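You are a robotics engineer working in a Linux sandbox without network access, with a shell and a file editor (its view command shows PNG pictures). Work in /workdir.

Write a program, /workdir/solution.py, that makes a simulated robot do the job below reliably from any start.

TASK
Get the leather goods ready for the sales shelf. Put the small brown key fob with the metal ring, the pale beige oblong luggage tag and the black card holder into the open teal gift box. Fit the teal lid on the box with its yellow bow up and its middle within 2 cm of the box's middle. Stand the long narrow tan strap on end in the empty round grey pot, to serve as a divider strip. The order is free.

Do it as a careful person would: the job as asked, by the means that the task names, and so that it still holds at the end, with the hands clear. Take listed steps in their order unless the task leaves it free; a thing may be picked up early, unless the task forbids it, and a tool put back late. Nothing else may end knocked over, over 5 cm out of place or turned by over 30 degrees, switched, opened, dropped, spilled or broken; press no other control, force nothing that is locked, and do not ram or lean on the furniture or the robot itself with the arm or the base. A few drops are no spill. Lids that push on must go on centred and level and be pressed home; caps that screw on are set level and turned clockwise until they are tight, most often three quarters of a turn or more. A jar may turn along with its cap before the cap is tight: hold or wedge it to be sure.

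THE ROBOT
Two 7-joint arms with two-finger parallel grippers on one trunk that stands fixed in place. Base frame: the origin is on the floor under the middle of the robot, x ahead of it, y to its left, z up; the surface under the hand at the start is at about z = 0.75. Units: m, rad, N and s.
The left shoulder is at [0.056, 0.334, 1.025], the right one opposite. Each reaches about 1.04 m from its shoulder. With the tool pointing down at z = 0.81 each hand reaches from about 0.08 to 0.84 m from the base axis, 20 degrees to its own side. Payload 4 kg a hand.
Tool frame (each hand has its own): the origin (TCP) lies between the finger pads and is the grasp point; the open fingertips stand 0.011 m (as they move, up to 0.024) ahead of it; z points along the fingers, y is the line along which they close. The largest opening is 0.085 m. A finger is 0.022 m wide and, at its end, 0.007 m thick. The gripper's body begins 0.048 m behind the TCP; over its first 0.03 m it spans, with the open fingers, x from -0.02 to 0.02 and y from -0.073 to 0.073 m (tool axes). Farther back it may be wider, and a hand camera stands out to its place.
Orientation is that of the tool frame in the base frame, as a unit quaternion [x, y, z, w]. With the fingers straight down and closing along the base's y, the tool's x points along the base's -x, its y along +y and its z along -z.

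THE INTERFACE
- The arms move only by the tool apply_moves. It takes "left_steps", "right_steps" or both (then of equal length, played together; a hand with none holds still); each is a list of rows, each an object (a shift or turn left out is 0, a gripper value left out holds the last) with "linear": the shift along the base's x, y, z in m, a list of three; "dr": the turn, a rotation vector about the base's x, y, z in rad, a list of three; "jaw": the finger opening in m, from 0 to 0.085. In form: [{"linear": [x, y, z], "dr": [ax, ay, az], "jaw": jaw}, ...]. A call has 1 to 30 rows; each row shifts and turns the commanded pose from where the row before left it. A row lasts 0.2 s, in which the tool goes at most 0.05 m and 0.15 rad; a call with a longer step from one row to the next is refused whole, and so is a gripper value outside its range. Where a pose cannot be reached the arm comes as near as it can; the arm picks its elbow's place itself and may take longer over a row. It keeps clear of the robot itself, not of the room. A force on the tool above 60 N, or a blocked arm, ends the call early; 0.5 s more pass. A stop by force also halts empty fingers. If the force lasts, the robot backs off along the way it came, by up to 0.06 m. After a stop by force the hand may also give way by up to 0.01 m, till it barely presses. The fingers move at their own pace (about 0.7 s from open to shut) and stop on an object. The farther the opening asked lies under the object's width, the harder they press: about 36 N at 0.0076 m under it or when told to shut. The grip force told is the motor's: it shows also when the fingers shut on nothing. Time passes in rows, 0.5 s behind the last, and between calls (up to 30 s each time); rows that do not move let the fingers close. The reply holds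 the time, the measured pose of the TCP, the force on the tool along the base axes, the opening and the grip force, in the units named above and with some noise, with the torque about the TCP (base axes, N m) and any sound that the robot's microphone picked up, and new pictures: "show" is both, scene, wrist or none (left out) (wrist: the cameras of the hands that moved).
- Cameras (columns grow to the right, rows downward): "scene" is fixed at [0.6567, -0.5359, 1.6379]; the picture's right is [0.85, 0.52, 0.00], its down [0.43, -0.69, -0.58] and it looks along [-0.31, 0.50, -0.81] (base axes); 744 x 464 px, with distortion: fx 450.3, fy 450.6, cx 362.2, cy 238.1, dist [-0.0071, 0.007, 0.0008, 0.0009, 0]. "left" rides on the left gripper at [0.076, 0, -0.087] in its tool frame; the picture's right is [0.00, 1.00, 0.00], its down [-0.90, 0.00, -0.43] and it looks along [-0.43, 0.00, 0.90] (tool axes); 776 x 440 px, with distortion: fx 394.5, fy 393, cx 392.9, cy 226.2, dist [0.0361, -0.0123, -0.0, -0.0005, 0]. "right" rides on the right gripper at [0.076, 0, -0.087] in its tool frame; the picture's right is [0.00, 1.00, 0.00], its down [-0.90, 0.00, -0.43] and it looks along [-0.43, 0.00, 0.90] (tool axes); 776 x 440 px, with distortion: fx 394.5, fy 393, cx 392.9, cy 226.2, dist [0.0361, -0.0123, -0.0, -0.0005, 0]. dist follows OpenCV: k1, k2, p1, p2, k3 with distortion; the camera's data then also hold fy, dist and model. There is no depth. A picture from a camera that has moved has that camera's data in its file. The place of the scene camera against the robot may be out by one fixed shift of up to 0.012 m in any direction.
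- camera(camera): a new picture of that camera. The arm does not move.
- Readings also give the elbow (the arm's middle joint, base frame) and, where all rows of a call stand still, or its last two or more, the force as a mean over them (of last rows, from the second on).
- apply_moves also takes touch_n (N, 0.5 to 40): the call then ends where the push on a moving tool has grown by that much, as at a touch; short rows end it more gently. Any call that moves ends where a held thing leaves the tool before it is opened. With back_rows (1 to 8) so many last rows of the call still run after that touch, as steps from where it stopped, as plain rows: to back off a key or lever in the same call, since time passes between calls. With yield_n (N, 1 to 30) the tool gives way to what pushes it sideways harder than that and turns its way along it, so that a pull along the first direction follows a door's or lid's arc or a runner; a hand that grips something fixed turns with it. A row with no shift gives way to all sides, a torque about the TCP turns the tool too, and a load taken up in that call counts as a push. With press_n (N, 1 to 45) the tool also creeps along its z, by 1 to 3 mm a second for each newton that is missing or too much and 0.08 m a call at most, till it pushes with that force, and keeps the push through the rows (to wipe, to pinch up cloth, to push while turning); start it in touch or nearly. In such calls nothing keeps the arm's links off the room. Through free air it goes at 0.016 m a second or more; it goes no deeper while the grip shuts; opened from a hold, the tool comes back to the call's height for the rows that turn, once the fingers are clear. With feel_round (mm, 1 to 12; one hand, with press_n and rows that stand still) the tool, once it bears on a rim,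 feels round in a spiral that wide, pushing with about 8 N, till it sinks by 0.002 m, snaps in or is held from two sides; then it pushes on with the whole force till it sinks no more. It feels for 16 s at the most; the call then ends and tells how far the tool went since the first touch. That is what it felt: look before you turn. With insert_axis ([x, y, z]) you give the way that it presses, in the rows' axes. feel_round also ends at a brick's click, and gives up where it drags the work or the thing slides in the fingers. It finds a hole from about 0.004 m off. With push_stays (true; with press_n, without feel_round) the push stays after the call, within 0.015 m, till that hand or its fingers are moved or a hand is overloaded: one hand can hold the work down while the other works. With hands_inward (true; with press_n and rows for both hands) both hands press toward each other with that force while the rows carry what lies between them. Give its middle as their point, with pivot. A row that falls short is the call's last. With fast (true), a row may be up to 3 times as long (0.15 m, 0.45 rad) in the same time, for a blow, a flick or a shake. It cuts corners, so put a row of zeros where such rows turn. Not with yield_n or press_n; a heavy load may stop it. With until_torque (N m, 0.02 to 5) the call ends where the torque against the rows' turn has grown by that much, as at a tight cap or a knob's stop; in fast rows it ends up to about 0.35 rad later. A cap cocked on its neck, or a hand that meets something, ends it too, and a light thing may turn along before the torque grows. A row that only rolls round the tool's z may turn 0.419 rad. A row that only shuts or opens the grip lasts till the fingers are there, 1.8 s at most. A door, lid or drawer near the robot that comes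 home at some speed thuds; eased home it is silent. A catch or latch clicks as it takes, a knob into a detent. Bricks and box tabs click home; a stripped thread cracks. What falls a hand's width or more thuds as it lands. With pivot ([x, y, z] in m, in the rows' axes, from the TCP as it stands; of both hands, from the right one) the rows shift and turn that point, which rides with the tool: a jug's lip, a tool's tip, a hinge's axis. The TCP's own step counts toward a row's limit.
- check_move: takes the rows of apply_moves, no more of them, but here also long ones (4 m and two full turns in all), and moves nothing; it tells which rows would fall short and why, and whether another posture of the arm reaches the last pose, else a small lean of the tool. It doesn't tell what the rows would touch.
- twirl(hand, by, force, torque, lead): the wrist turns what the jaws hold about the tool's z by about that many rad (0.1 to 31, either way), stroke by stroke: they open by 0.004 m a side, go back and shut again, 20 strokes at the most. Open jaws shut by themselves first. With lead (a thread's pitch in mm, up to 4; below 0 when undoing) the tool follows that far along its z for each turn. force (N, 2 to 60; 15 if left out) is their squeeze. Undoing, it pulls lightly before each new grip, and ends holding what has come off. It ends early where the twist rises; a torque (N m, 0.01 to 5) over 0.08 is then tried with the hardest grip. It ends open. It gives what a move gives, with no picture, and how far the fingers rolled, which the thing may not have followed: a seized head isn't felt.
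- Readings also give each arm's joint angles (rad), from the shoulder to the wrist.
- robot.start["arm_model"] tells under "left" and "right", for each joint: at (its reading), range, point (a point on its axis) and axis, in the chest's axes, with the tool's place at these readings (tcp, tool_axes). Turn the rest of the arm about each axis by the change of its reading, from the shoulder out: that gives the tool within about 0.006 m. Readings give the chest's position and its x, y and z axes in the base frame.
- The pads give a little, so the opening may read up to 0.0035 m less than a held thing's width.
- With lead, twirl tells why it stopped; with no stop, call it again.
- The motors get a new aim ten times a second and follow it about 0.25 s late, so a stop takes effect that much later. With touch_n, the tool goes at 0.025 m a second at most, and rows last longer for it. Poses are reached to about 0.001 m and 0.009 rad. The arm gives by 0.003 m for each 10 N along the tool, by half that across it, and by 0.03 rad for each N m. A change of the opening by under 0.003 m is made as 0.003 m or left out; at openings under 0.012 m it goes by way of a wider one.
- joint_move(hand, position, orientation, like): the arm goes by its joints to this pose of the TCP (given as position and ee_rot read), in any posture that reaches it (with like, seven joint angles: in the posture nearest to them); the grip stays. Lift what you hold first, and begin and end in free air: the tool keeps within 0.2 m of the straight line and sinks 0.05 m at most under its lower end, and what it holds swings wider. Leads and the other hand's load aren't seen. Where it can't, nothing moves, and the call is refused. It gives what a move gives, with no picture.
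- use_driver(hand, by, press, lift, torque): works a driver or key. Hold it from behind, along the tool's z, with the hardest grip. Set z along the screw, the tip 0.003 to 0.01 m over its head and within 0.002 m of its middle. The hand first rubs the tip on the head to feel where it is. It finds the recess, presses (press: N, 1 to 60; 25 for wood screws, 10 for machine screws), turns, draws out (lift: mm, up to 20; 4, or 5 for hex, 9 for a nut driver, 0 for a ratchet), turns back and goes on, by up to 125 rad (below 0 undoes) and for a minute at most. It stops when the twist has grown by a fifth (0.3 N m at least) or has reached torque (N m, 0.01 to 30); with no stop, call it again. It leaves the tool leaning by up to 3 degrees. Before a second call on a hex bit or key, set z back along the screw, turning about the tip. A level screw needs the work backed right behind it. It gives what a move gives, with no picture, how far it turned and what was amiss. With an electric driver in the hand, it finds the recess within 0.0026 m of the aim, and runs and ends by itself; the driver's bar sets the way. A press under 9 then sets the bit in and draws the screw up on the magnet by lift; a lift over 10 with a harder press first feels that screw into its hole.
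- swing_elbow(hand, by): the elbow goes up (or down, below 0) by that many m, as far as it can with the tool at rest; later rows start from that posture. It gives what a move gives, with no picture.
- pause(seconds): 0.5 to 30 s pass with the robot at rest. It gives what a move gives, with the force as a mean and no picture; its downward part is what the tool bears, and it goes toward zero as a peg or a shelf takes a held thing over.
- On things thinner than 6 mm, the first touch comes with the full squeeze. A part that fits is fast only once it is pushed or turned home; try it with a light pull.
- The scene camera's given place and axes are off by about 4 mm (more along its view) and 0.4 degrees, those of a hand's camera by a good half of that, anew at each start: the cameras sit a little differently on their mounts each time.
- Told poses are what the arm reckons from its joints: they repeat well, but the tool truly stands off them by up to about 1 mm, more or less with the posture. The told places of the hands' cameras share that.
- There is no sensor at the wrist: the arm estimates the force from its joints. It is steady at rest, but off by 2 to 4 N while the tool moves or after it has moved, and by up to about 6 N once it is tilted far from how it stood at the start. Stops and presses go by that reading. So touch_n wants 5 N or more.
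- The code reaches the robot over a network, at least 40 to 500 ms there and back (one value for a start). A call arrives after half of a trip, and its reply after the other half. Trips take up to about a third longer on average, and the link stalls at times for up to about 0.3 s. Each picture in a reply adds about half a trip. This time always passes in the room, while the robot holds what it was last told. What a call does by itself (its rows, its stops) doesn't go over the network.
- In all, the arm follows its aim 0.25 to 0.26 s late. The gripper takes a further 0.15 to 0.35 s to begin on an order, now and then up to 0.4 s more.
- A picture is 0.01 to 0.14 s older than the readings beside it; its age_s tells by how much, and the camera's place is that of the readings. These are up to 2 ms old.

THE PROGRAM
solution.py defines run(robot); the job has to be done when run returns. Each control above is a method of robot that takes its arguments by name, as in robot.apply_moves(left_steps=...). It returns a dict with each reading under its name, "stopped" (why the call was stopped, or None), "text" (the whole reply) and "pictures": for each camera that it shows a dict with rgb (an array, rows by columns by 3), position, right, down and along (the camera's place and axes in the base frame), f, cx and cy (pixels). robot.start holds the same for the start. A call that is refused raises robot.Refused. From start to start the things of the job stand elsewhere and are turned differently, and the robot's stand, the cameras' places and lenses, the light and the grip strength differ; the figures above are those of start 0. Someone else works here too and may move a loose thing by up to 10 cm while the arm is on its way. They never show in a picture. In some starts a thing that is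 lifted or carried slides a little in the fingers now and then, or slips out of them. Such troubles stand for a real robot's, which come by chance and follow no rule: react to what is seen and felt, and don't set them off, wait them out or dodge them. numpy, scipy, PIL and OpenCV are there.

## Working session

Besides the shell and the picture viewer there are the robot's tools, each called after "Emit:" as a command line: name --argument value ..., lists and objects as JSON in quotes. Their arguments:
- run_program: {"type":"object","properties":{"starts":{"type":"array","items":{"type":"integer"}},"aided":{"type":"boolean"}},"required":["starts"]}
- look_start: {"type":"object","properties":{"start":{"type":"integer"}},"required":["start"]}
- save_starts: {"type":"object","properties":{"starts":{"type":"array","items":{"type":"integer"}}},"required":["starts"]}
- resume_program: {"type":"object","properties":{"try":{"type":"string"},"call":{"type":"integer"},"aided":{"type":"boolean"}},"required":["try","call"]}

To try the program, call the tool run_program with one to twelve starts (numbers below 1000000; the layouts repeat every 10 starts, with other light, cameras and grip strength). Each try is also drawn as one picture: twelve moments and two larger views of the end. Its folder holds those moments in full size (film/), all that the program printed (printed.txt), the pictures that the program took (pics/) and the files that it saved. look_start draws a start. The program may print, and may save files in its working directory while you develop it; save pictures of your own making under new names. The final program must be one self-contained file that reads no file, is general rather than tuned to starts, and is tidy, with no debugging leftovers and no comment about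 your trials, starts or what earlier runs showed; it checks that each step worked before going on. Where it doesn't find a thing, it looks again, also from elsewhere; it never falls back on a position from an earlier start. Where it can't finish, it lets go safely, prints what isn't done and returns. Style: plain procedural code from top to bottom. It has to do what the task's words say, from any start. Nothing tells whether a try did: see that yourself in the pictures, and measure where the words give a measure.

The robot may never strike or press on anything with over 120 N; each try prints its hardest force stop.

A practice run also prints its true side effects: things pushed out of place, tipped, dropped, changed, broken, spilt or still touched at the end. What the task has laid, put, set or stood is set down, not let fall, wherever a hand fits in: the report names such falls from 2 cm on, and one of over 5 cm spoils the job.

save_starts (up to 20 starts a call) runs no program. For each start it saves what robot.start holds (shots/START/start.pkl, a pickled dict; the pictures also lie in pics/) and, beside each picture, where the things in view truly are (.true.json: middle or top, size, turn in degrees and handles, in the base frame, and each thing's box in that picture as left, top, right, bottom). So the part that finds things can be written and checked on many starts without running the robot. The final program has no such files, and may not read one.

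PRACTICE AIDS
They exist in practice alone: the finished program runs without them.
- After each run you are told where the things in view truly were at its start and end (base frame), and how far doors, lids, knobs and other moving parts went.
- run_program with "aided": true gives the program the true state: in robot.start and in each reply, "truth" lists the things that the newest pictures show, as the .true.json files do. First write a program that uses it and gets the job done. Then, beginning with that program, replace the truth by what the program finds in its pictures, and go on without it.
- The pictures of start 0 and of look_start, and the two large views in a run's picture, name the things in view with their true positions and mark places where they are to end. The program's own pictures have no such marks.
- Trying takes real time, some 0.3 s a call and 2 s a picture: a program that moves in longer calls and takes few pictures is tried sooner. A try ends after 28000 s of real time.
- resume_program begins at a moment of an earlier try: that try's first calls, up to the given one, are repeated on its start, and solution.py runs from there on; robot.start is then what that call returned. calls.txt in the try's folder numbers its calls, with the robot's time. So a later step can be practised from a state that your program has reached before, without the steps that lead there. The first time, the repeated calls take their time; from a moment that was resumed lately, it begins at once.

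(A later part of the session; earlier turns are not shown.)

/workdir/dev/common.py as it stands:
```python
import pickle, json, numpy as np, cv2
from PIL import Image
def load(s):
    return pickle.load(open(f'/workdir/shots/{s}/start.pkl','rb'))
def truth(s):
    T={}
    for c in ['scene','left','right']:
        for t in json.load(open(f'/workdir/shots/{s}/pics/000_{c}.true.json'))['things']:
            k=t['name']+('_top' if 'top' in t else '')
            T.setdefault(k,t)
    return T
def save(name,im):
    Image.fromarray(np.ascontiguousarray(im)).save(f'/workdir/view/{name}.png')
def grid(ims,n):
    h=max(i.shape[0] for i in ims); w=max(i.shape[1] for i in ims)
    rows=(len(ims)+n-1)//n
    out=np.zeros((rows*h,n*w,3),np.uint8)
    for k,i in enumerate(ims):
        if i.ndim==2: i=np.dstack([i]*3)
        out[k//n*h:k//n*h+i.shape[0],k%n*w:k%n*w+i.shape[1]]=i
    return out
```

View /workdir/view/st0.png

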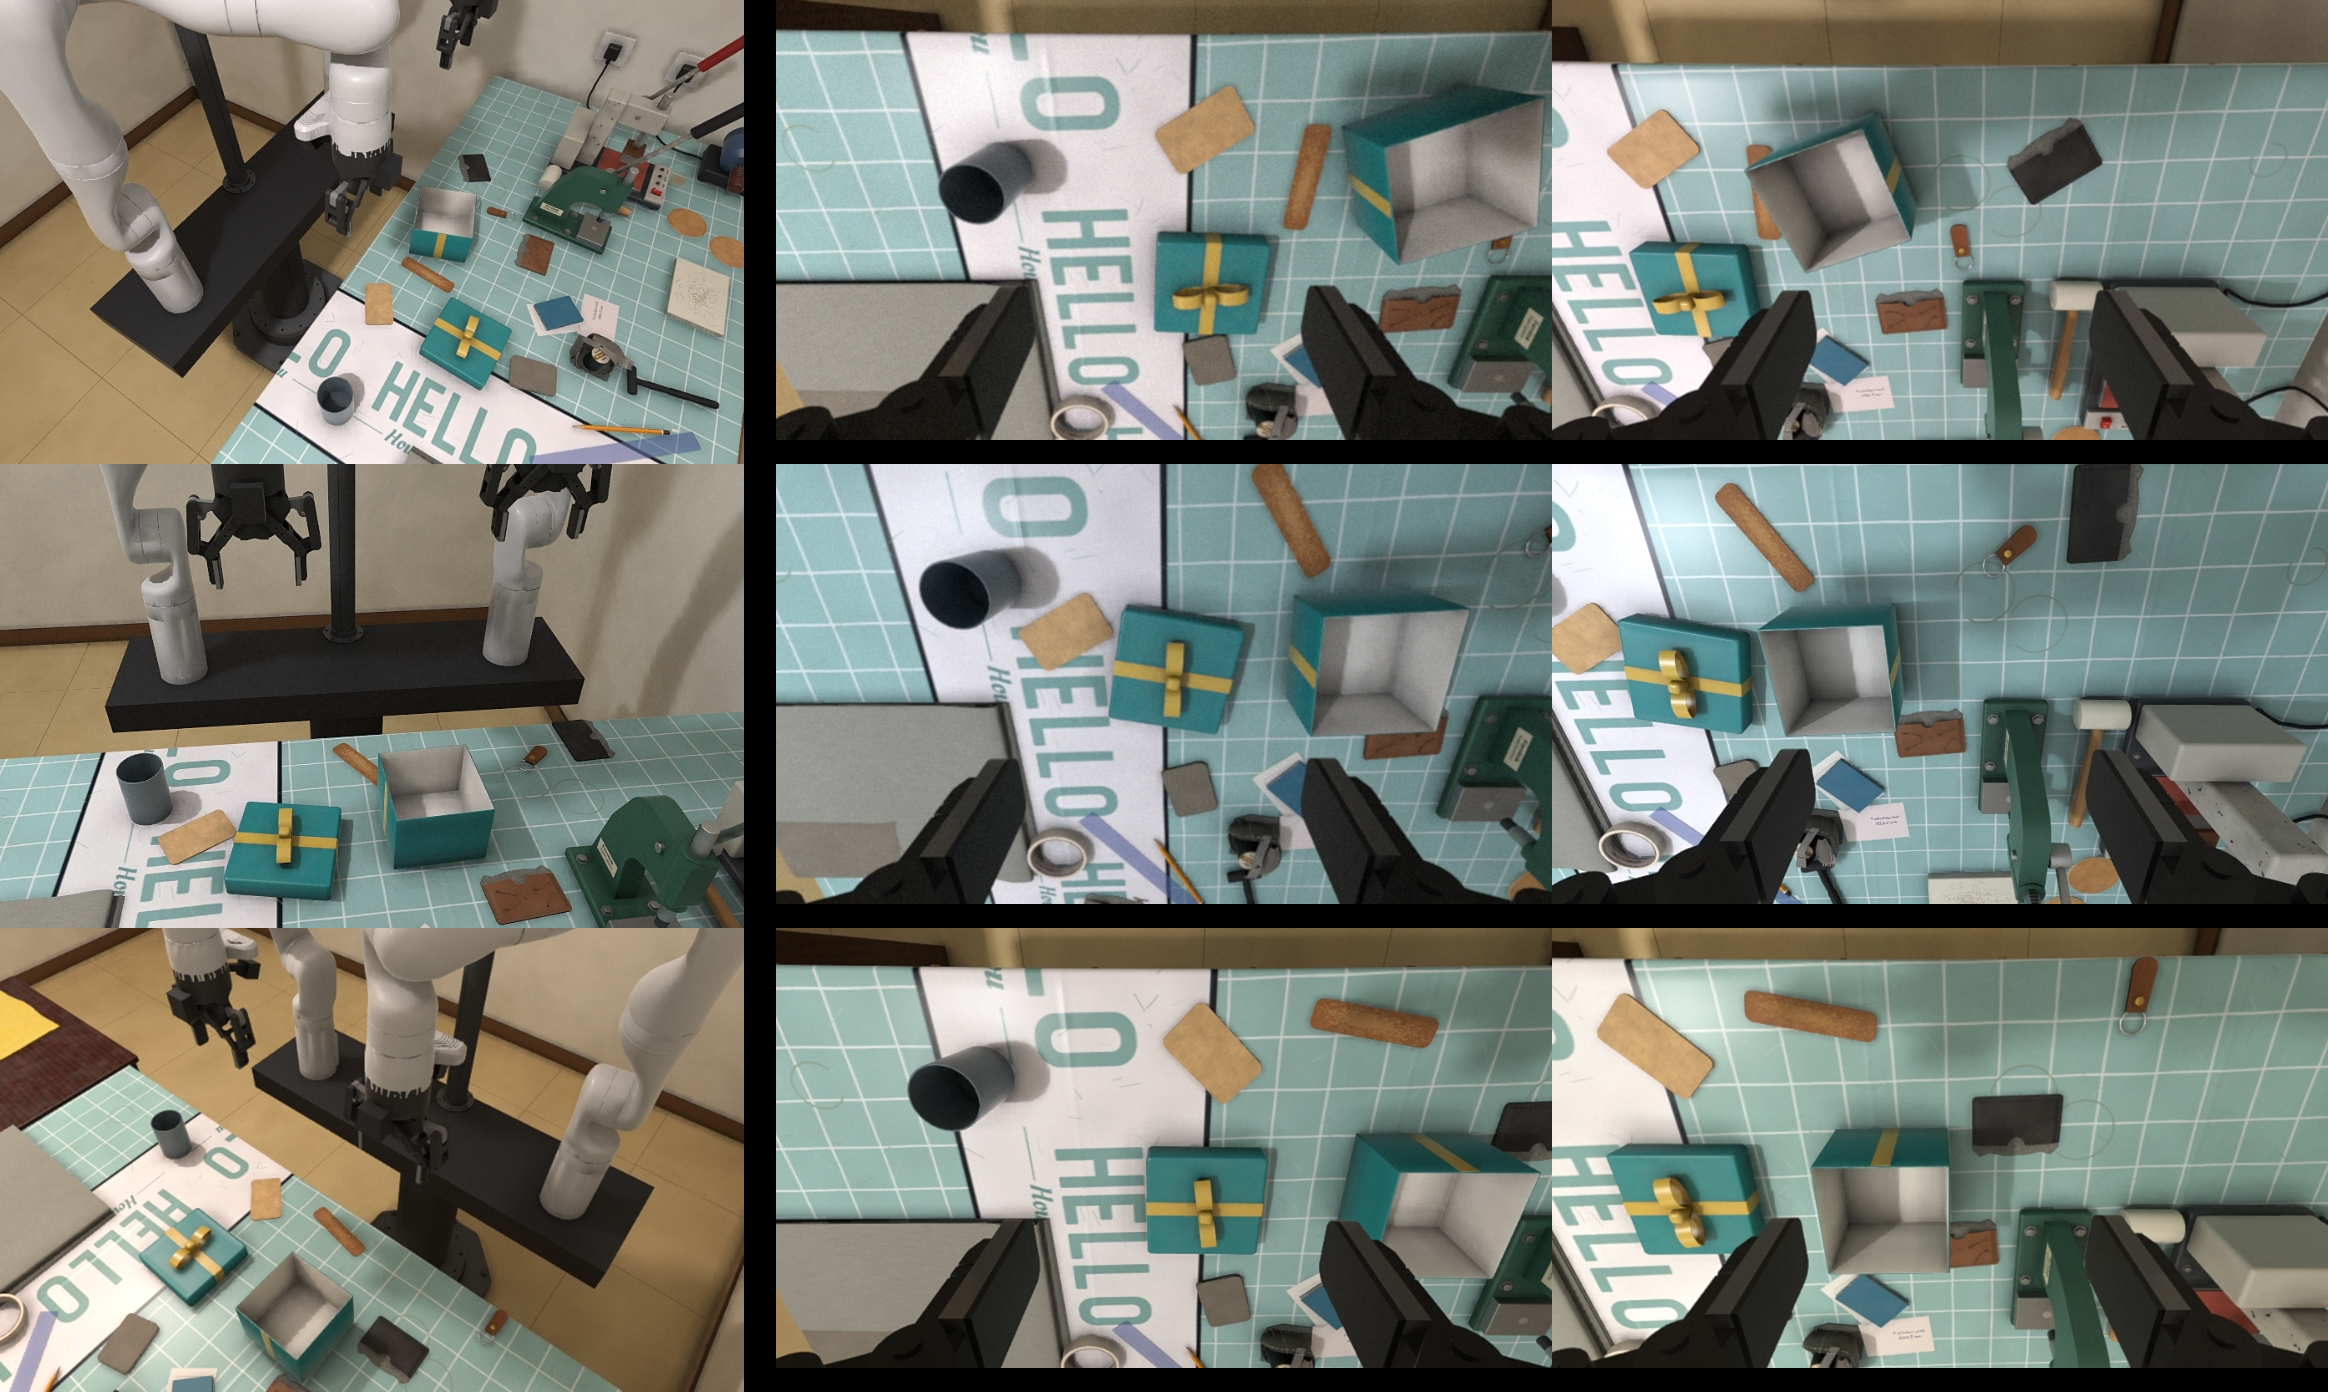

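View /workdir/view/st3.png

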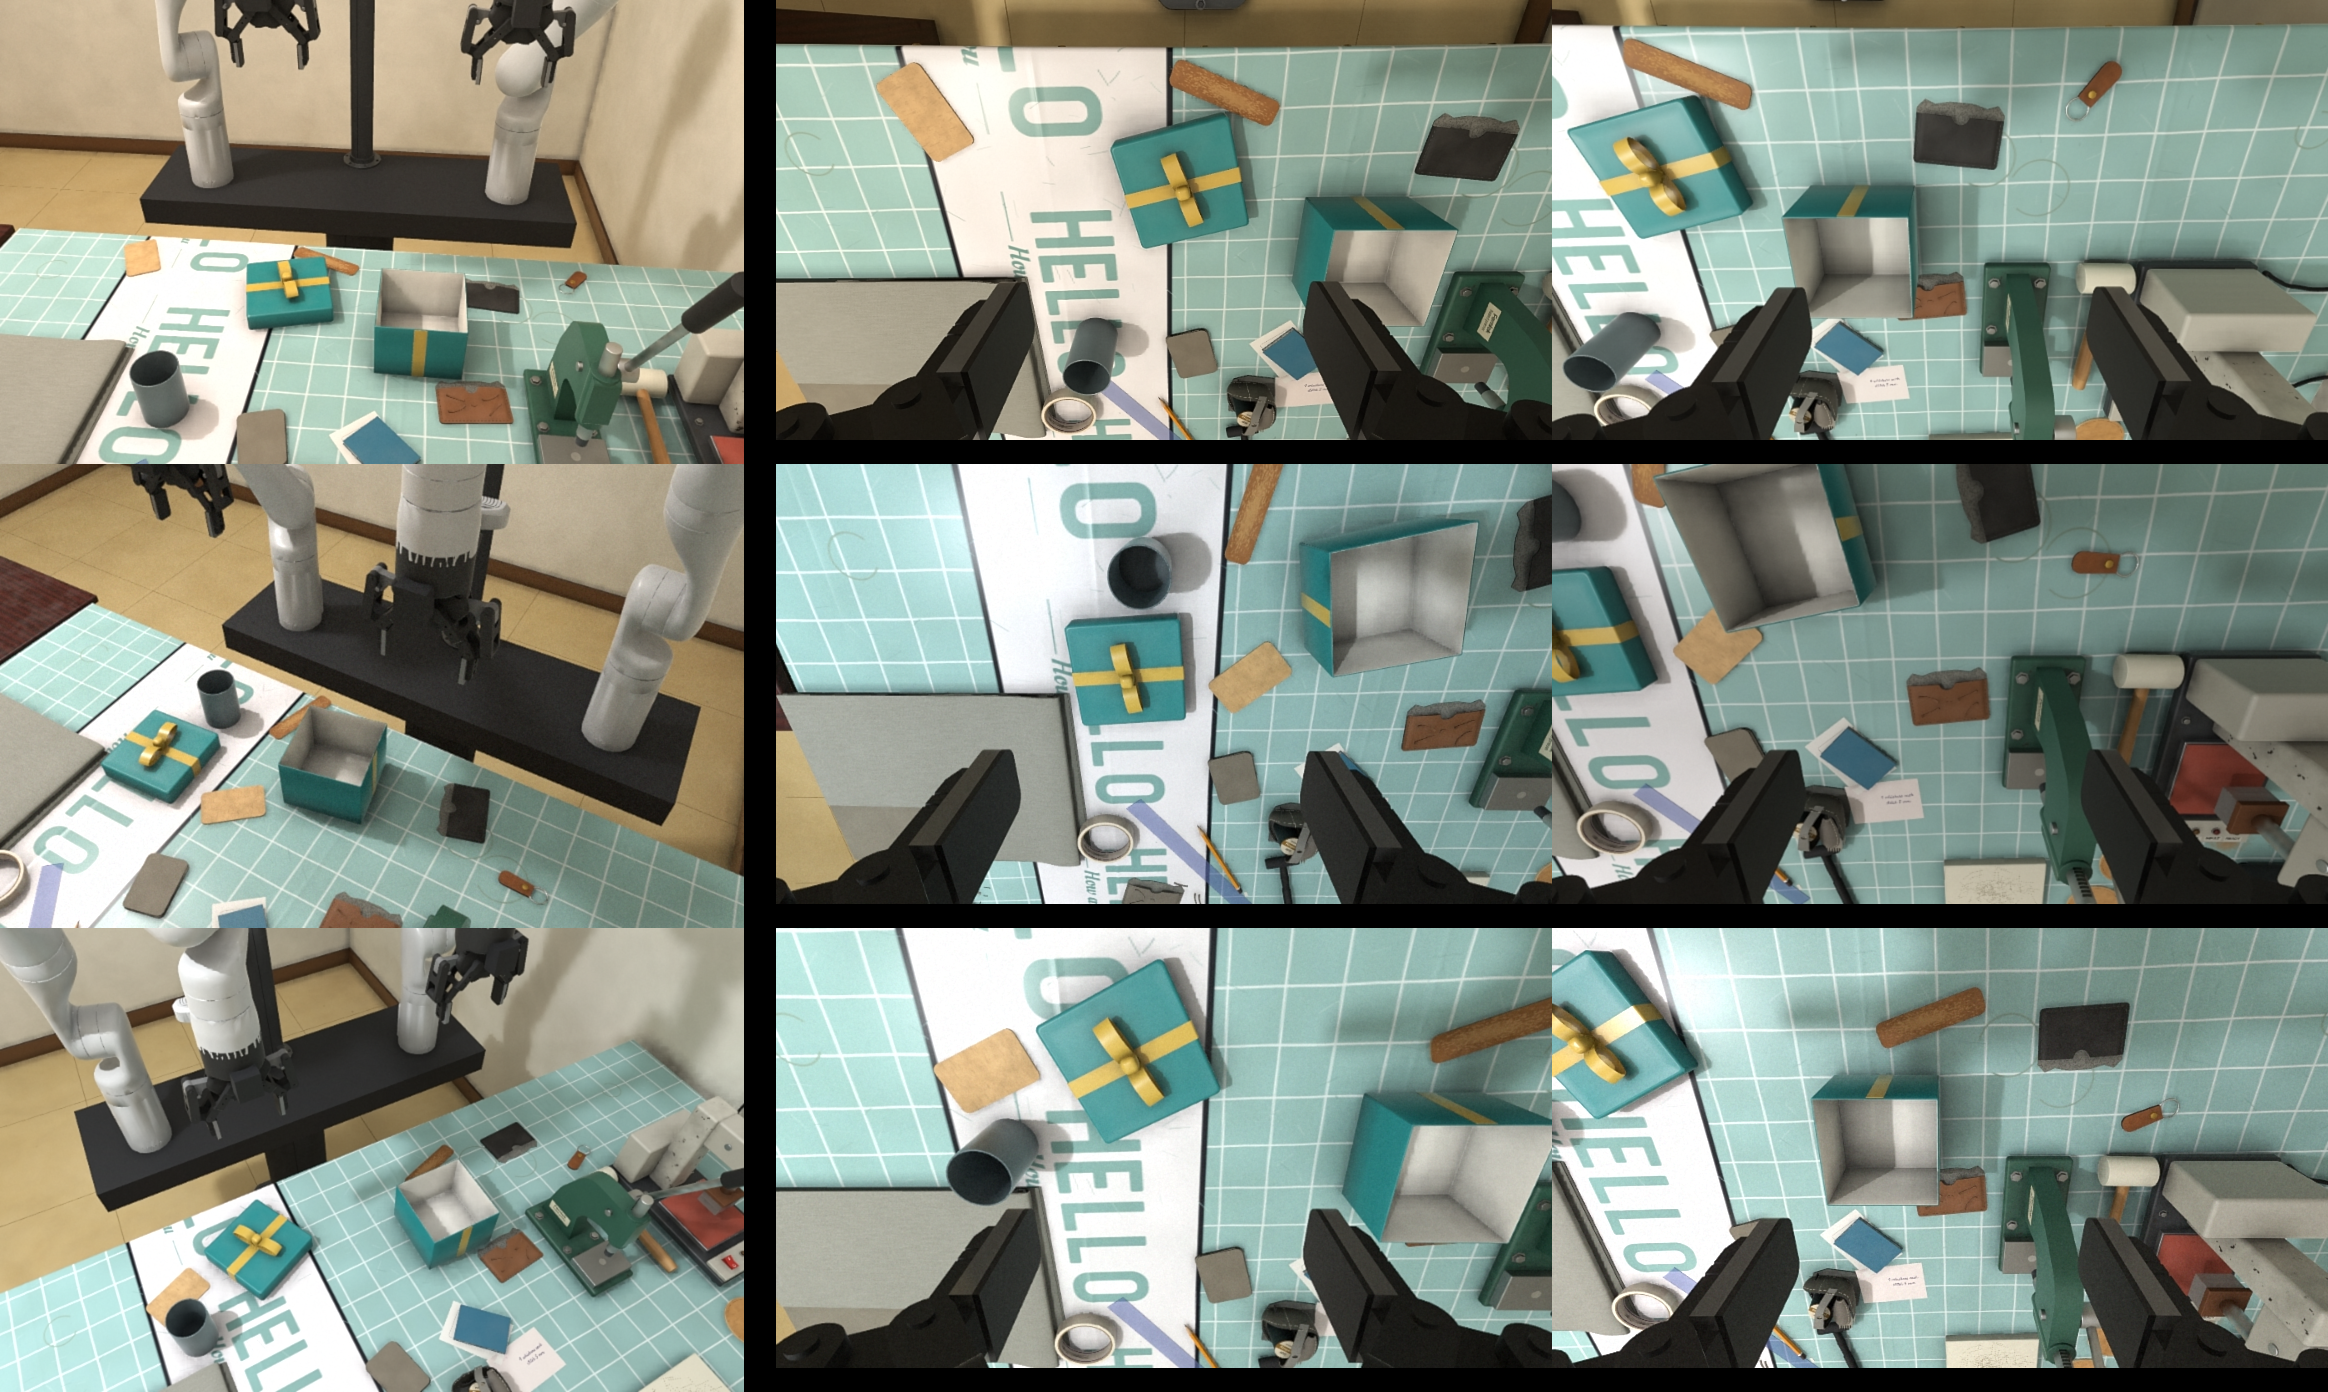

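View /workdir/view/st6.png

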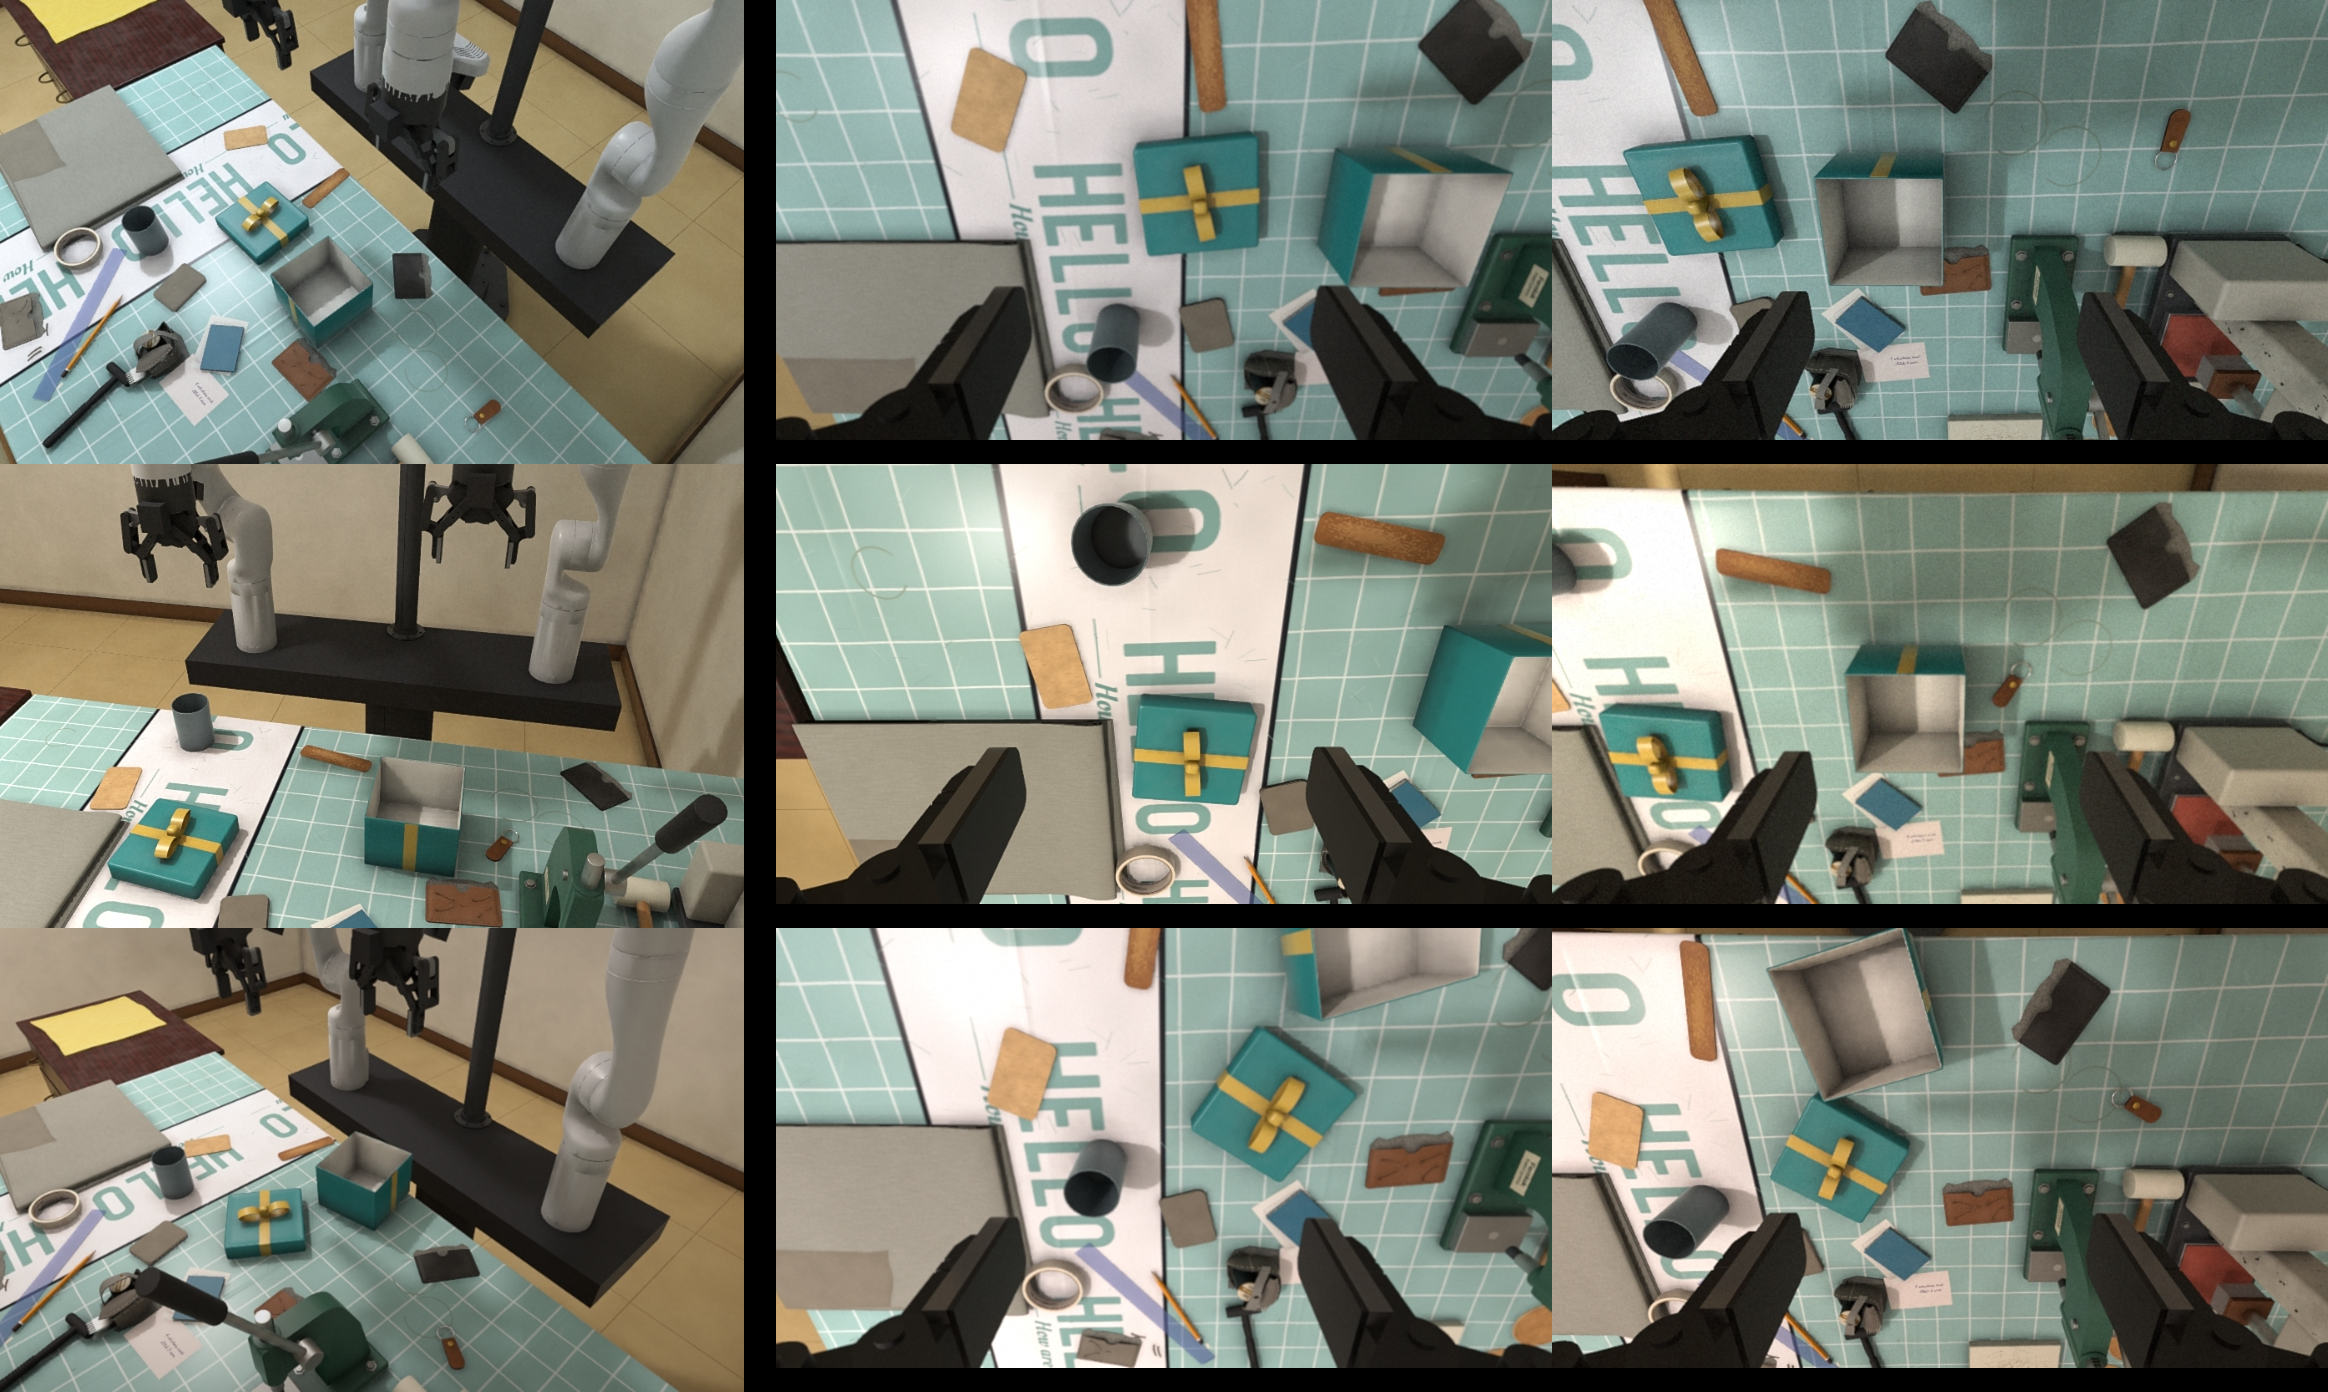

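```bash
cd /workdir; cat > dev/lib0.py <<'E'
import numpy as np, cv2, pickle
from scipy.spatial.transform import Rotation as Rot
from PIL import Image
np.set_printoptions(precision=4, suppress=True, linewidth=150)
S = {}
def Rz(a): return Rot.from_rotvec([0,0,a]).as_matrix()
def Ry(a): return Rot.from_rotvec([0,a,0]).as_matrix()
def Rx(a): return Rot.from_rotvec([a,0,0]).as_matrix()
def downR(yaw, tilt=0.): return Rz(yaw) @ np.diag([-1.,1,-1]) @ Ry(tilt)
def pose(h):
    r=S['r']; return np.array(r[h+'_position']), Rot.from_quat(r[h+'_ee_rot']).as_matrix()
def upd(r):
    S['r']=r
    for t in r.get('truth',[]) or []:
        if 'centre' in t: S.setdefault('T',{})[t['name']]=t
    return r
def brief(h,tag=''):
    r=S['r']; print(tag,'t',r['t'],'p',r[h+'_position'],'F',r[h+'_force'],'M',r[h+'_wrist_torque'],'w',r[h+'_gripper_width'],'g',r[h+'_grasp_force'],'stop',r['stopped'])
def rows_to(h,p,R,step=0.04,turn=0.14,jaw=None):
    p0,R0=pose(h)
    p=p0 if p is None else np.array(p); R=R0 if R is None else R
    d=p-p0; w=Rot.from_matrix(R@R0.T).as_rotvec()
    n=max(1,int(np.ceil(max(np.linalg.norm(d)/step,np.linalg.norm(w)/turn))))
    rows=[{'linear':list(map(float,d/n)),'dr':list(map(float,w/n))} for i in range(n)]
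    if jaw is not None: rows[0]['jaw']=float(jaw)
    return rows
def play(h,rows,**k):
    for i in range(0,len(rows),30):
        r=upd(S['robot'].apply_moves(**{h+'_steps':rows[i:i+30]},**k))
        if r['stopped']: print('STOP',r['stopped']); break
    return r
def go(h,p=None,R=None,jaw=None,step=0.04,turn=0.14,**k):
    return play(h,rows_to(h,p,R,step,turn,jaw),**k)
def shift(h,d,**k): return go(h,pose(h)[0]+np.array(d),**k)
def grip(h,w,n=1): return play(h,[{'jaw':float(w)}]+[{'linear':[0,0,0]}]*(n-1))
def snap(c,name=None):
    r=S['robot'].camera(camera=c)
    for t in r.get('truth',[]) or []:
        if 'centre' in t: S.setdefault('T',{})[t['name']]=t
    pic=r['pictures'][c]
    if name:
        Image.fromarray(pic['rgb']).save(name+'.png')
        pickle.dump({'pic':pic,'r':{k:v for k,v in S['r'].items() if k!='pictures'},'truth':r.get('truth')},open(name+'.pkl','wb'))
    return pic
def init(robot):
    S['robot']=robot; upd(robot.start)
def tip(w): return 0.011+np.sqrt(0.0575**2-(0.037-(0.085-w)/2)**2)-0.044
def C(n): return np.array(S['T'][n]['centre'])
def Y(n): return np.radians(S['T'][n]['yaw'])
E
cat > dev/e1.py <<'E'
def run(robot):
    init(robot)
    print(robot.start['truth'])
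    r=robot.camera(camera='right'); print(r.keys()); print(r['text'])
    h='right'
    lid=C('box lid')
    r=go(h,[lid[0],lid[1],0.87],downR(0)); print(r['text'])
    snap(h,'lid_top')
    go(h,[lid[0]-0.07,lid[1],0.84],downR(0,-0.6)); brief(h)
    snap(h,'lid_side')
    go(h,[lid[0],lid[1],0.9],downR(0))
    go(h,[lid[0],lid[1]+0.06,0.86],downR(-1.57,-0.3)); brief(h)
    snap(h,'lid_side2')
    go(h,[0.45,-0.2,0.9],downR(0)); brief(h)
    for w in [0.085,0.07,0.04,0.0]:
        go(h,[0.43,-0.23,0.75+tip(w)+0.01],downR(0),jaw=w); grip(h,w,4); brief(h,'above %g'%w)
        r=shift(h,[0,0,-0.02],touch_n=5,step=0.002); brief(h,'touch'); print('tipz',r[h+'_position'][2]-tip(w))
        if w==0.085: print(r['text'])
        upd(robot.pause(seconds=0.5)); brief(h,'pause')
        for i in range(3):
            play(h,[{'linear':[0,0,-0.001]}]+[{'linear':[0,0,0]}]*3); brief(h,'  -1mm')
        play(h,[{'linear':[0,0,0.02]}]); brief(h,'up')
    go(h,[0.43,-0.23,0.95],downR(0),jaw=0.085)
    p=C('brush pot'); go(h,[p[0],p[1],0.92]); snap(h,'pot_top')
    h='left'
    c=C('plain card holder'); go(h,[c[0],c[1],0.80],downR(Y('plain card holder'))); brief(h); snap(h,'card'); snap('scene','scene1')
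    go(h,[c[0],c[1],0.92],downR(0))
    c=C('leather key fob'); go(h,[c[0]-0.02,c[1],0.92]);go(h,[c[0]-0.02,c[1]+0.03,0.83]); snap(h,'fob')
    go(h,[c[0]-0.02,c[1],0.95])
    c=C('gift box'); go(h,[c[0],c[1],0.95],downR(Y('gift box')+np.pi)); snap(h,'box1')
    go(h,[c[0],c[1],0.87]); snap(h,'box2')
    print(robot.check_move(left_steps=[{'linear':[0,0,0],'dr':[0,0,-2.0]}])['text'])
    print(robot.check_move(left_steps=[{'linear':[0,0,0],'dr':[0,0,2.0]}]))
    go(h,[c[0],c[1],0.95])
E
cat dev/lib0.py dev/e1.py > solution.py
```

```text
(no output)
```

Emit:
run_program --starts '[0]' --aided true

```text
start 0: the program ran to its end; ended at 92 s after 59 calls; force stops 0; side effects: none; picture: runs/002_start0/film.png
truly, at the start (base frame, m): leather key fob middle [0.583, 0.253, 0.753], turned -170.0 degrees; gift box top [0.482, 0.11, 0.754], turned -161.0 degrees; leather luggage tag middle [0.448, -0.125, 0.751], turned 32.0 degrees; plain card holder middle [0.461, 0.365, 0.753], turned 125.0 degrees; box lid middle [0.645, -0.113, 0.776], turned -92.0 degrees; gift box middle [0.482, 0.11, 0.798], turned -161.0 degrees; leather strap middle [0.505, -0.003, 0.751], turned 85.0 degrees; brush pot top [0.492, -0.356, 0.754], turned -87.0 degrees; brush pot middle [0.492, -0.356, 0.792], turned -87.0 degrees
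truly, at the end (base frame, m): leather key fob middle [0.583, 0.253, 0.753], turned -170.0 degrees; gift box top [0.482, 0.11, 0.754], turned -161.0 degrees; leather luggage tag middle [0.448, -0.125, 0.751], turned 32.0 degrees; plain card holder middle [0.461, 0.365, 0.753], turned 125.0 degrees; box lid middle [0.645, -0.113, 0.776], turned -92.0 degrees; gift box middle [0.482, 0.11, 0.798], turned -161.0 degrees; leather strap middle [0.505, -0.003, 0.751], turned 85.0 degrees; brush pot top [0.492, -0.356, 0.754], turned -87.0 degrees; brush pot middle [0.492, -0.356, 0.792], turned -87.0 degrees; brown whisker middle [0.694, 0.155, 0.756], turned 74.0 degrees; brown cat holder middle [0.693, 0.18, 0.753], turned 96.0 degrees; rivet press ram middle [0.79, 0.3, 0.895], slid to -0.0 (shut 0.0, open 0.026); memo pad middle [0.788, 0.057, 0.754], turned 136.0 degrees; pattern sheet middle [0.788, 0.046, 0.75], its own corners [[0.852, 0.049, 0.752], [0.806, 0.107, 0.75], [0.723, 0.042, 0.75], [0.769, -0.016, 0.75]], 100% lying open; folded faux leather middle [0.794, -0.521, 0.758], its own corners [[0.944, -0.557, 0.761], [0.952, -0.716, 0.754], [0.645, -0.716, 0.755], [0.645, -0.72, 0.761]], 59% lying open; faux leather sheet middle [0.792, -0.525, 0.753], its own corners [[0.935, -0.712, 0.753], [0.944, -0.335, 0.753], [0.645, -0.342, 0.753], [0.645, -0.712, 0.753]], 100% lying open
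truly, parts that move: rivet press ram slides from 0 (shut) to 26 (open) mm: -0 at the start, -0 to -0 on the way, -0 at the end; hot stamp ram slides from 0 (shut) to 26 (open) mm: -0 at the start, -0 to -0 on the way, -0 at the end; rivet press lever turns from 0 (shut) to 55 (open) degrees: -0 at the start, -0 to -0 on the way, -0 at the end
161.0}, {'name': 'leather luggage tag', 'centre': [0.448, -0.125, 0.751], 'size': [0.06, 0.1, 0.003], 'yaw': 32.0, 'tilt': 0, 'foot_top_z': [0.75, 0.753]}, {'name': 'plain card holder', 'centre': [0.461, 0.365, 0.753], 'size': [0.102, 0.075, 0.007], 'yaw': 125.0, 'tilt': 0, 'foot_top_z': [0.75, 0.757]}, {'name': 'box lid', 'centre': [0.645, -0.113, 0.776], 'size': [0.139, 0.139, 0.052], 'yaw': -92.0, 'tilt': 0, 'foot_top_z': [0.75, 0.802]}, {'name': 'gift box', 'centre': [0.482, 0.11, 0.798], 'size': [0.131, 0.131, 0.097], 'yaw': -161.0, 'tilt': 0, 'foot_top_z': [0.75, 0.847]}, {'name': 'leather strap', 'centre': [0.505, -0.003, 0.751], 'size': [0.03, 0.13, 0.003], 'yaw': 85.0, 'tilt': 0, 'foot_top_z': [0.75, 0.753]}, {'name': 'brush pot', 'top': [0.492, -0.356, 0.754], 'size': [0.044, 0.044], 'yaw': -87.0}, {'name': 'brush pot', 'centre': [0.492, -0.356, 0.792], 'size': [0.064, 0.064, 0.085], 'yaw': -87.0, 'tilt': 0, 'foot_top_z': [0.75, 0.835]}, {'name': 'brown whisker', 'centre': [0.694, 0.155, 0.756], 'size': [0.026, 0.005, 0.003], 'yaw': 74.0, 'tilt': 0, 'foot_top_z': [0.754, 0.758]}, {'name': 'brown cat holder', 'centre': [0.693, 0.18, 0.753], 'size': [0.102, 0.075, 0.007], 'yaw': 96.0, 'tilt': 0, 'foot_top_z': [0.75, 0.757]}, {'name': 'memo pad', 'centre': [0.788, 0.057, 0.754], 'size': [0.062, 0.085, 0.007], 'yaw': 136.0, 'tilt': 0, 'foot_top_z': [0.75, 0.757]}, {'name': 'pattern sheet', 'centre': [0.788, 0.046, 0.75], 'corners':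 [[0.723, 0.042, 0.75], [0.769, -0.016, 0.75], [0.852, 0.049, 0.752], [0.806, 0.107, 0.75]], 'top_z': 0.753, 'own_corners': [[0.852, 0.049, 0.752], [0.806, 0.107, 0.75], [0.723, 0.042, 0.75], [0.769, -0.016, 0.75]], 'lies_open': 1.0}, {'name': 'rivet press ram', 'centre': [0.79, 0.3, 0.895], 'moves': 'slides', 'axis': [0.0, 0.0, -1.0], 'now': -0.0, 'shut_open': [0.0, 0.026]}, {'name': 'folded faux leather', 'centre': [0.794, -0.521, 0.758], 'corners': [[0.645, -0.352, 0.762], [0.645, -0.72, 0.761], [0.952, -0.716, 0.754], [0.96, -0.351, 0.761]], 'top_z': 0.768, 'own_corners': [[0.944, -0.557, 0.761], [0.952, -0.716, 0.754], [0.645, -0.716, 0.755], [0.645, -0.72, 0.761]], 'lies_open': 0.59}, {'name': 'faux leather sheet', 'centre': [0.792, -0.525, 0.753], 'corners': [[0.645, -0.342, 0.753], [0.645, -0.712, 0.753], [0.935, -0.712, 0.753], [0.944, -0.335, 0.753]], 'top_z': 0.753, 'own_corners': [[0.935, -0.712, 0.753], [0.944, -0.335, 0.753], [0.645, -0.342, 0.753], [0.645, -0.712, 0.753]], 'lies_open': 1.0}], 'pictures': {}}
```

```bash
cd /workdir; ls runs/002_start0 runs/002_start0/*/ | head -80; cut -c1-400 runs/002_start0/printed.txt; head -20 runs/002_start0/calls.txt
```

```text
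runs/002_start0:
box1.pkl
box1.png
box2.pkl
box2.png
calls.txt
card.pkl
card.png
film
film.png
fob.pkl
fob.png
lid_side.pkl
lid_side.png
lid_side2.pkl
lid_side2.png
lid_top.pkl
lid_top.png
pics
pot_top.pkl
pot_top.png
printed.txt
scene1.pkl
scene1.png
solution.py

runs/002_start0/film/:
00_0s.png
01_6s.png
02_18s.png
03_23s.png
04_34s.png
05_40s.png
06_53s.png
07_59s.png
08_70s.png
09_76s.png
10_87s.png
11_92s.png

runs/002_start0/pics/:
000_left.json
000_left.png
000_right.json
000_right.png
000_scene.json
000_scene.png
001_right.json
001_right.png
003_right.json
003_right.png
006_right.json
006_right.png
010_right.json
010_right.png
055_right.json
055_right.png
058_left.json
058_left.png
059_scene.json
059_scene.png
064_left.json
064_left.png
068_left.json
068_left.png
070_left.json
070_left.png
[{'name': 'leather key fob', 'centre': [0.583, 0.253, 0.753], 'size': [0.073, 0.027, 0.007], 'yaw': -170.0, 'tilt': 0, 'foot_top_z': [0.75, 0.757]}, {'name': 'gift box', 'top': [0.482, 0.11, 0.754], 'size': [0.124, 0.124], 'yaw': -161.0}, {'name': 'leather luggage tag', 'centre': [0.448, -0.125, 0.751], 'size': [0.06, 0.1, 0.003], 'yaw': 32.0, 'tilt': 0, 'foot_top_z': [0.75, 0.753]}, {'name': 'pla
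dict_keys(['stopped', 'text', 'taken', 'truth', 'pictures'])
taken
t: 2.9
left_position: [0.3973, 0.2321, 1.146]
left_ee_rot: [-0.001, 1.0, 0.0, 0.001]
left_force: [0.2, 0.3, -0.4]
left_wrist_torque: [-0.1, -0.06, -0.07]
left_gripper_width: 0.0851
left_grasp_force: 0.0
left_joint angles: [-0.735, 0.443, -1.59, 1.421, 0.45, 1.714, 2.354]
left_elbow: [0.1822, 0.4559, 1.4082]
right_position: [0.6451, -0.1131, 0.8699]
right_ee_rot: [-0.001, 1.0, 0.0, -0.002]
right_force: [-1.1, 1.3, 0.2]
right_wrist_torque: [-0.3, -0.3, 0.0]
right_gripper_width: 0.0851
right_grasp_force: 0.1
right_joint angles: [0.147, 0.958, -0.51, 1.005, 0.429, 1.276, 2.552]
right_elbow: [0.4, -0.2858, 1.2691]
right joints allow a turn about the tool's z of: [6.283, -0.698]
chest position: [-0.0, 0.0001, 1.0247]
chest axes: [[1.0, 0.0, 0.0], [0.0, 1.0, 0.0], [0.0, 0.0, 1.0]]
 t 6.0 p [0.5749, -0.113, 0.84] F [0.4, -0.4, -0.6] M [-0.08, -0.02, 0.07] w 0.0851 g 0.0 stop None
 t 12.3 p [0.6443, -0.0518, 0.8599] F [1.1, -0.7, -1.0] M [-0.01, 0.14, 0.2] w 0.0851 g 0.0 stop None
 t 16.1 p [0.45, -0.1992, 0.8991] F [-0.1, -1.0, 1.6] M [0.05, -0.24, 0.16] w 0.0851 g 0.1 stop None
above 0.085 t 19.2 p [0.4303, -0.2302, 0.7709] F [-0.3, 0.4, -0.6] M [-0.19, -0.07, 0.23] w 0.0851 g 0.0 stop None
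STOP stopped in row 8 (right hand): the force on the tool changed by as much as was asked; the commanded pose now lies on the row's line, as far along as the tool got
touch t 21.5 p [0.4304, -0.2305, 0.7609] F [-0.7, 0.7, 2.3] M [-0.2, -0.13, 0.01] w 0.0851 g 0.5 stop stopped in row 8 (right hand): the force on the tool changed by as much as was asked; the commanded pose now lies on the row's line, as far along as the tool got
tipz 0.7498857977466364
t: 21.5
left_position: [0.3974, 0.2321, 1.1459]
left_ee_rot: [-0.001, 1.0, 0.0, 0.001]
left_force: [1.7, 0.9, -0.6]
left_wrist_torque: [-0.28, 0.16, -0.2]
left_gripper_width: 0.0851
left_grasp_force: 0.0
left_joint angles: [-0.735, 0.443, -1.588, 1.421, 0.45, 1.714, 2.354]
left_elbow: [0.182, 0.4561, 1.408]
right_position: [0.4304, -0.2305, 0.7609]
right_ee_rot: [-0.002, 1.0, 0.0, -0.001]
right_force: [-0.7, 0.7, 2.3]
right_wrist_torque: [-0.2, -0.13, 0.01]
right_gripper_width: 0.0851
right_grasp_force: 0.5
right_joint angles: [-0.101, 0.735, -0.513, 2.054, 0.703, 0.534, 2.218]
right_elbow: [0.3381, -0.364, 1.3391]
right joints allow a turn about the tool's z of: [6.283, -1.222]
chest position: [-0.0, 0.0001, 1.0247]
chest axes: [[1.0, 0.0, 0.0], [0.0, 1.0, 0.0], [0.0, 0.0, 1.0]]
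stopped in row 8 (right hand): the force on the tool changed by as much as was asked; the commanded pose now lies on the row's line, as far along as the tool got
pause t 22.8 p [0.4305, -0.2305, 0.7609] F [-0.4, 0.6, 1.9] M [-0.18, -0.12, 0.02] w 0.0851 g 0.0 stop None
  -1mm t 24.4 p [0.4306, -0.2304, 0.7608] F [-0.7, 0.6, 4.3] M [-0.19, -0.14, 0.01] w 0.0851 g 0.4 stop None
  -1mm t 25.9 p [0.4306, -0.2304, 0.7608] F [-1.5, 0.2, 7.0] M [-0.17, -0.14, 0.01] w 0.0851 g 0.8 stop None
  -1mm t 27.5 p [0.4306, -0.2304, 0.7608] F [-2.0, 0.1, 9.4] M [-0.19, -0.14, -0.01] w 0.0855 g 0.5 stop None
up t 28.5 p [0.4303, -0.23, 0.7784] F [0.2, 1.5, 0.3] M [-0.32, -0.06, 0.03] w 0.0851 g 0.1 stop None
above 0.07 t 31.8 p [0.4301, -0.23, 0.7758] F [0.1, 2.2, 0.4] M [-0.47, 0.02, 0.26] w 0.0703 g 0.0 stop None
STOP stopped in row 8 (right hand): the force on the tool changed by as much as was asked; the commanded pose now lies on the row's line, as far along as the tool got
touch t 34.2 p [0.4299, -0.2303, 0.7662] F [0.3, 3.0, 1.7] M [-0.41, -0.06, 0.1] w 0.0703 g 0.1 stop stopped in row 8 (right hand): the force on the tool changed by as much as was asked; the commanded pose now lies on the row's line, as far along as the tool got
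tipz 0.7498441492829877
pause t 35.4 p [0.43, -0.2303, 0.7662] F [0.5, 2.7, 1.3] M [-0.37, -0.05, 0.11] w 0.0703 g 0.0 stop None
  -1mm t 37.0 p [0.4301, -0.2303, 0.7661] F [0.2, 2.7, 3.4] M [-0.39, -0.07, 0.1] w 0.0703 g 0.3 stop None
  -1mm t 38.6 p [0.4301, -0.2303, 0.7661] F [-0.3, 2.5, 5.7] M [-0.38, -0.04, 0.09] w 0.0703 g 0.7 stop None
  -1mm t 40.2 p [0.4301, -0.2302, 0.766] F [-0.7, 2.7, 8.0] M [-0.43, -0.02, 0.09] w 0.0707 g 1.2 stop None
up t 41.2 p [0.4302, -0.2303, 0.7834] F [0.8, 0.7, 0.4] M [-0.12, 0.04, 0.02] w 0.0703 g 0.1 stop None
above 0.04 t 44.3 p [0.4304, -0.2301, 0.7822] F [1.0, 0.6, 0.1] M [-0.05, 0.15, 0.09] w 0.0403 g 0.0 stop None
STOP stopped in row 8 (right hand): the force on the tool changed by as much as was asked; the commanded pose now lies on the row's line, as far along as the tool got
touch t 46.6 p [0.4297, -0.2294, 0.7725] F [-0.8, 0.1, 0.8] M [-0.11, -0.24, 0.01] w 0.0403 g 0.2 stop stopped in row 8 (right hand): the force on the tool changed by as much as was asked; the commanded pose now lies on the row's line, as far along as the tool got
tipz 0.7498582890270258
pause t 47.9 p [0.43, -0.2295, 0.7725] F [-0.4, -0.1, 0.3] M [-0.09, -0.24, 0.03] w 0.0403 g 0.1 stop None
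  -1mm t 49.5 p [0.43, -0.2295, 0.7724] F [-0.9, -0.1, 2.5] M [-0.11, -0.25, 0.02] w 0.0403 g 0.5 stop None
  -1mm t 51.3 p [0.43, -0.2294, 0.7724] F [-1.2, -0.4, 5.2] M [-0.09, -0.2, 0.02] w 0.0403 g 0.3 stop None
  -1mm t 52.9 p [0.43, -0.2294, 0.7724] F [-1.7, -0.5, 7.5] M [-0.1, -0.19, 0.02] w 0.0403 g 0.2 stop None
up t 53.9 p [0.4296, -0.2304, 0.7897] F [1.8, -0.5, -0.3] M [-0.02, 0.22, 0.06] w 0.0403 g 0.1 stop None
above 0 t 57.0 p [0.4306, -0.2298, 0.7845] F [0.8, 0.6, -0.8] M [-0.17, 0.13, 0.17] w 0.0 g 26.7 stop None
STOP stopped in row 8 (right hand): the force on the tool changed by as much as was asked; the commanded pose now lies on the row's line, as far along as the tool got
touch t 59.3 p [0.43, -0.2296, 0.7739] F [-1.4, 0.2, -1.4] M [-0.15, 0.01, 0.11] w 0.0 g 26.5 stop stopped in row 8 (right hand): the force on the tool changed by as much as was asked; the commanded pose now lies on the row's line, as far along as the tool got
tipz 0.7496636479149833
pause t 60.5 p [0.4301, -0.2296, 0.7739] F [-1.2, 0.3, -1.4] M [-0.15, 0.05, 0.11] w 0.0 g 27.3 stop None
  -1mm t 62.1 p [0.4301, -0.2296, 0.7739] F [-1.9, 0.1, 0.7] M [-0.17, 0.01, 0.1] w 0.0 g 26.8 stop None
  -1mm t 63.7 p [0.4301, -0.2296, 0.7739] F [-2.4, 0.0, 3.2] M [-0.18, 0.02, 0.1] w 0.0 g 26.7 stop None
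  -1mm t 65.3 p [0.4301, -0.2296, 0.7739] F [-2.9, -0.4, 5.7] M [-0.17, 0.04, 0.11] w 0.0 g 26.8 stop None
up t 66.2 p [0.4304, -0.2296, 0.7903] F [0.9, -0.2, -1.1] M [-0.07, 0.02, 0.04] w 0.0 g 26.6 stop None
 t 74.8 p [0.4607, 0.3651, 0.7999] F [0.4, 0.4, -0.9] M [-0.34, -0.21, -0.17] w 0.0851 g 0.1 stop None
left hand would fall short: row 1 (row 1: joint 6, 7 at its end (1 is at the shoulder); short by 0.002 m and 0.192 rad; another posture of the arm reaches the last pose)
{'stopped': None, 'text': 'every row is in reach', 'every row is in reach': '', 'truth': [{'name': 'leather key fob', 'centre': [0.583, 0.253, 0.753], 'size': [0.073, 0.027, 0.007], 'yaw': -170.0, 'tilt': 0, 'foot_top_z': [0.75, 0.757]}, {'name': 'gift box', 'top': [0.482, 0.11, 0.754], 'size': [0.124, 0.124], 'yaw': -161.0}, {'name': 'leather luggage tag', 'centre': [0.448, -0.125, 0.751], 'size'
1 0.2 s camera
2 2.9 s apply_moves
3 3.2 s camera
4 6.0 s apply_moves
5 6.3 s camera
6 9.1 s apply_moves
7 12.3 s apply_moves
8 12.6 s camera
9 16.1 s apply_moves
10 17.7 s apply_moves
11 19.2 s apply_moves
12 21.5 s apply_moves
13 22.8 s pause
14 24.4 s apply_moves
15 25.9 s apply_moves
16 27.5 s apply_moves
17 28.5 s apply_moves
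18 30.2 s apply_moves
19 31.8 s apply_moves
20 34.2 s apply_moves
```

```bash
cd /workdir/dev; python3 -c "
from common import *
d='/workdir/runs/002_start0/'
save('a',grid([np.array(Image.open(d+n+'.png')) for n in ['lid_top','lid_side','lid_side2','pot_top','card','fob','box1','box2']],2))
"
```

```text
(no output)
```

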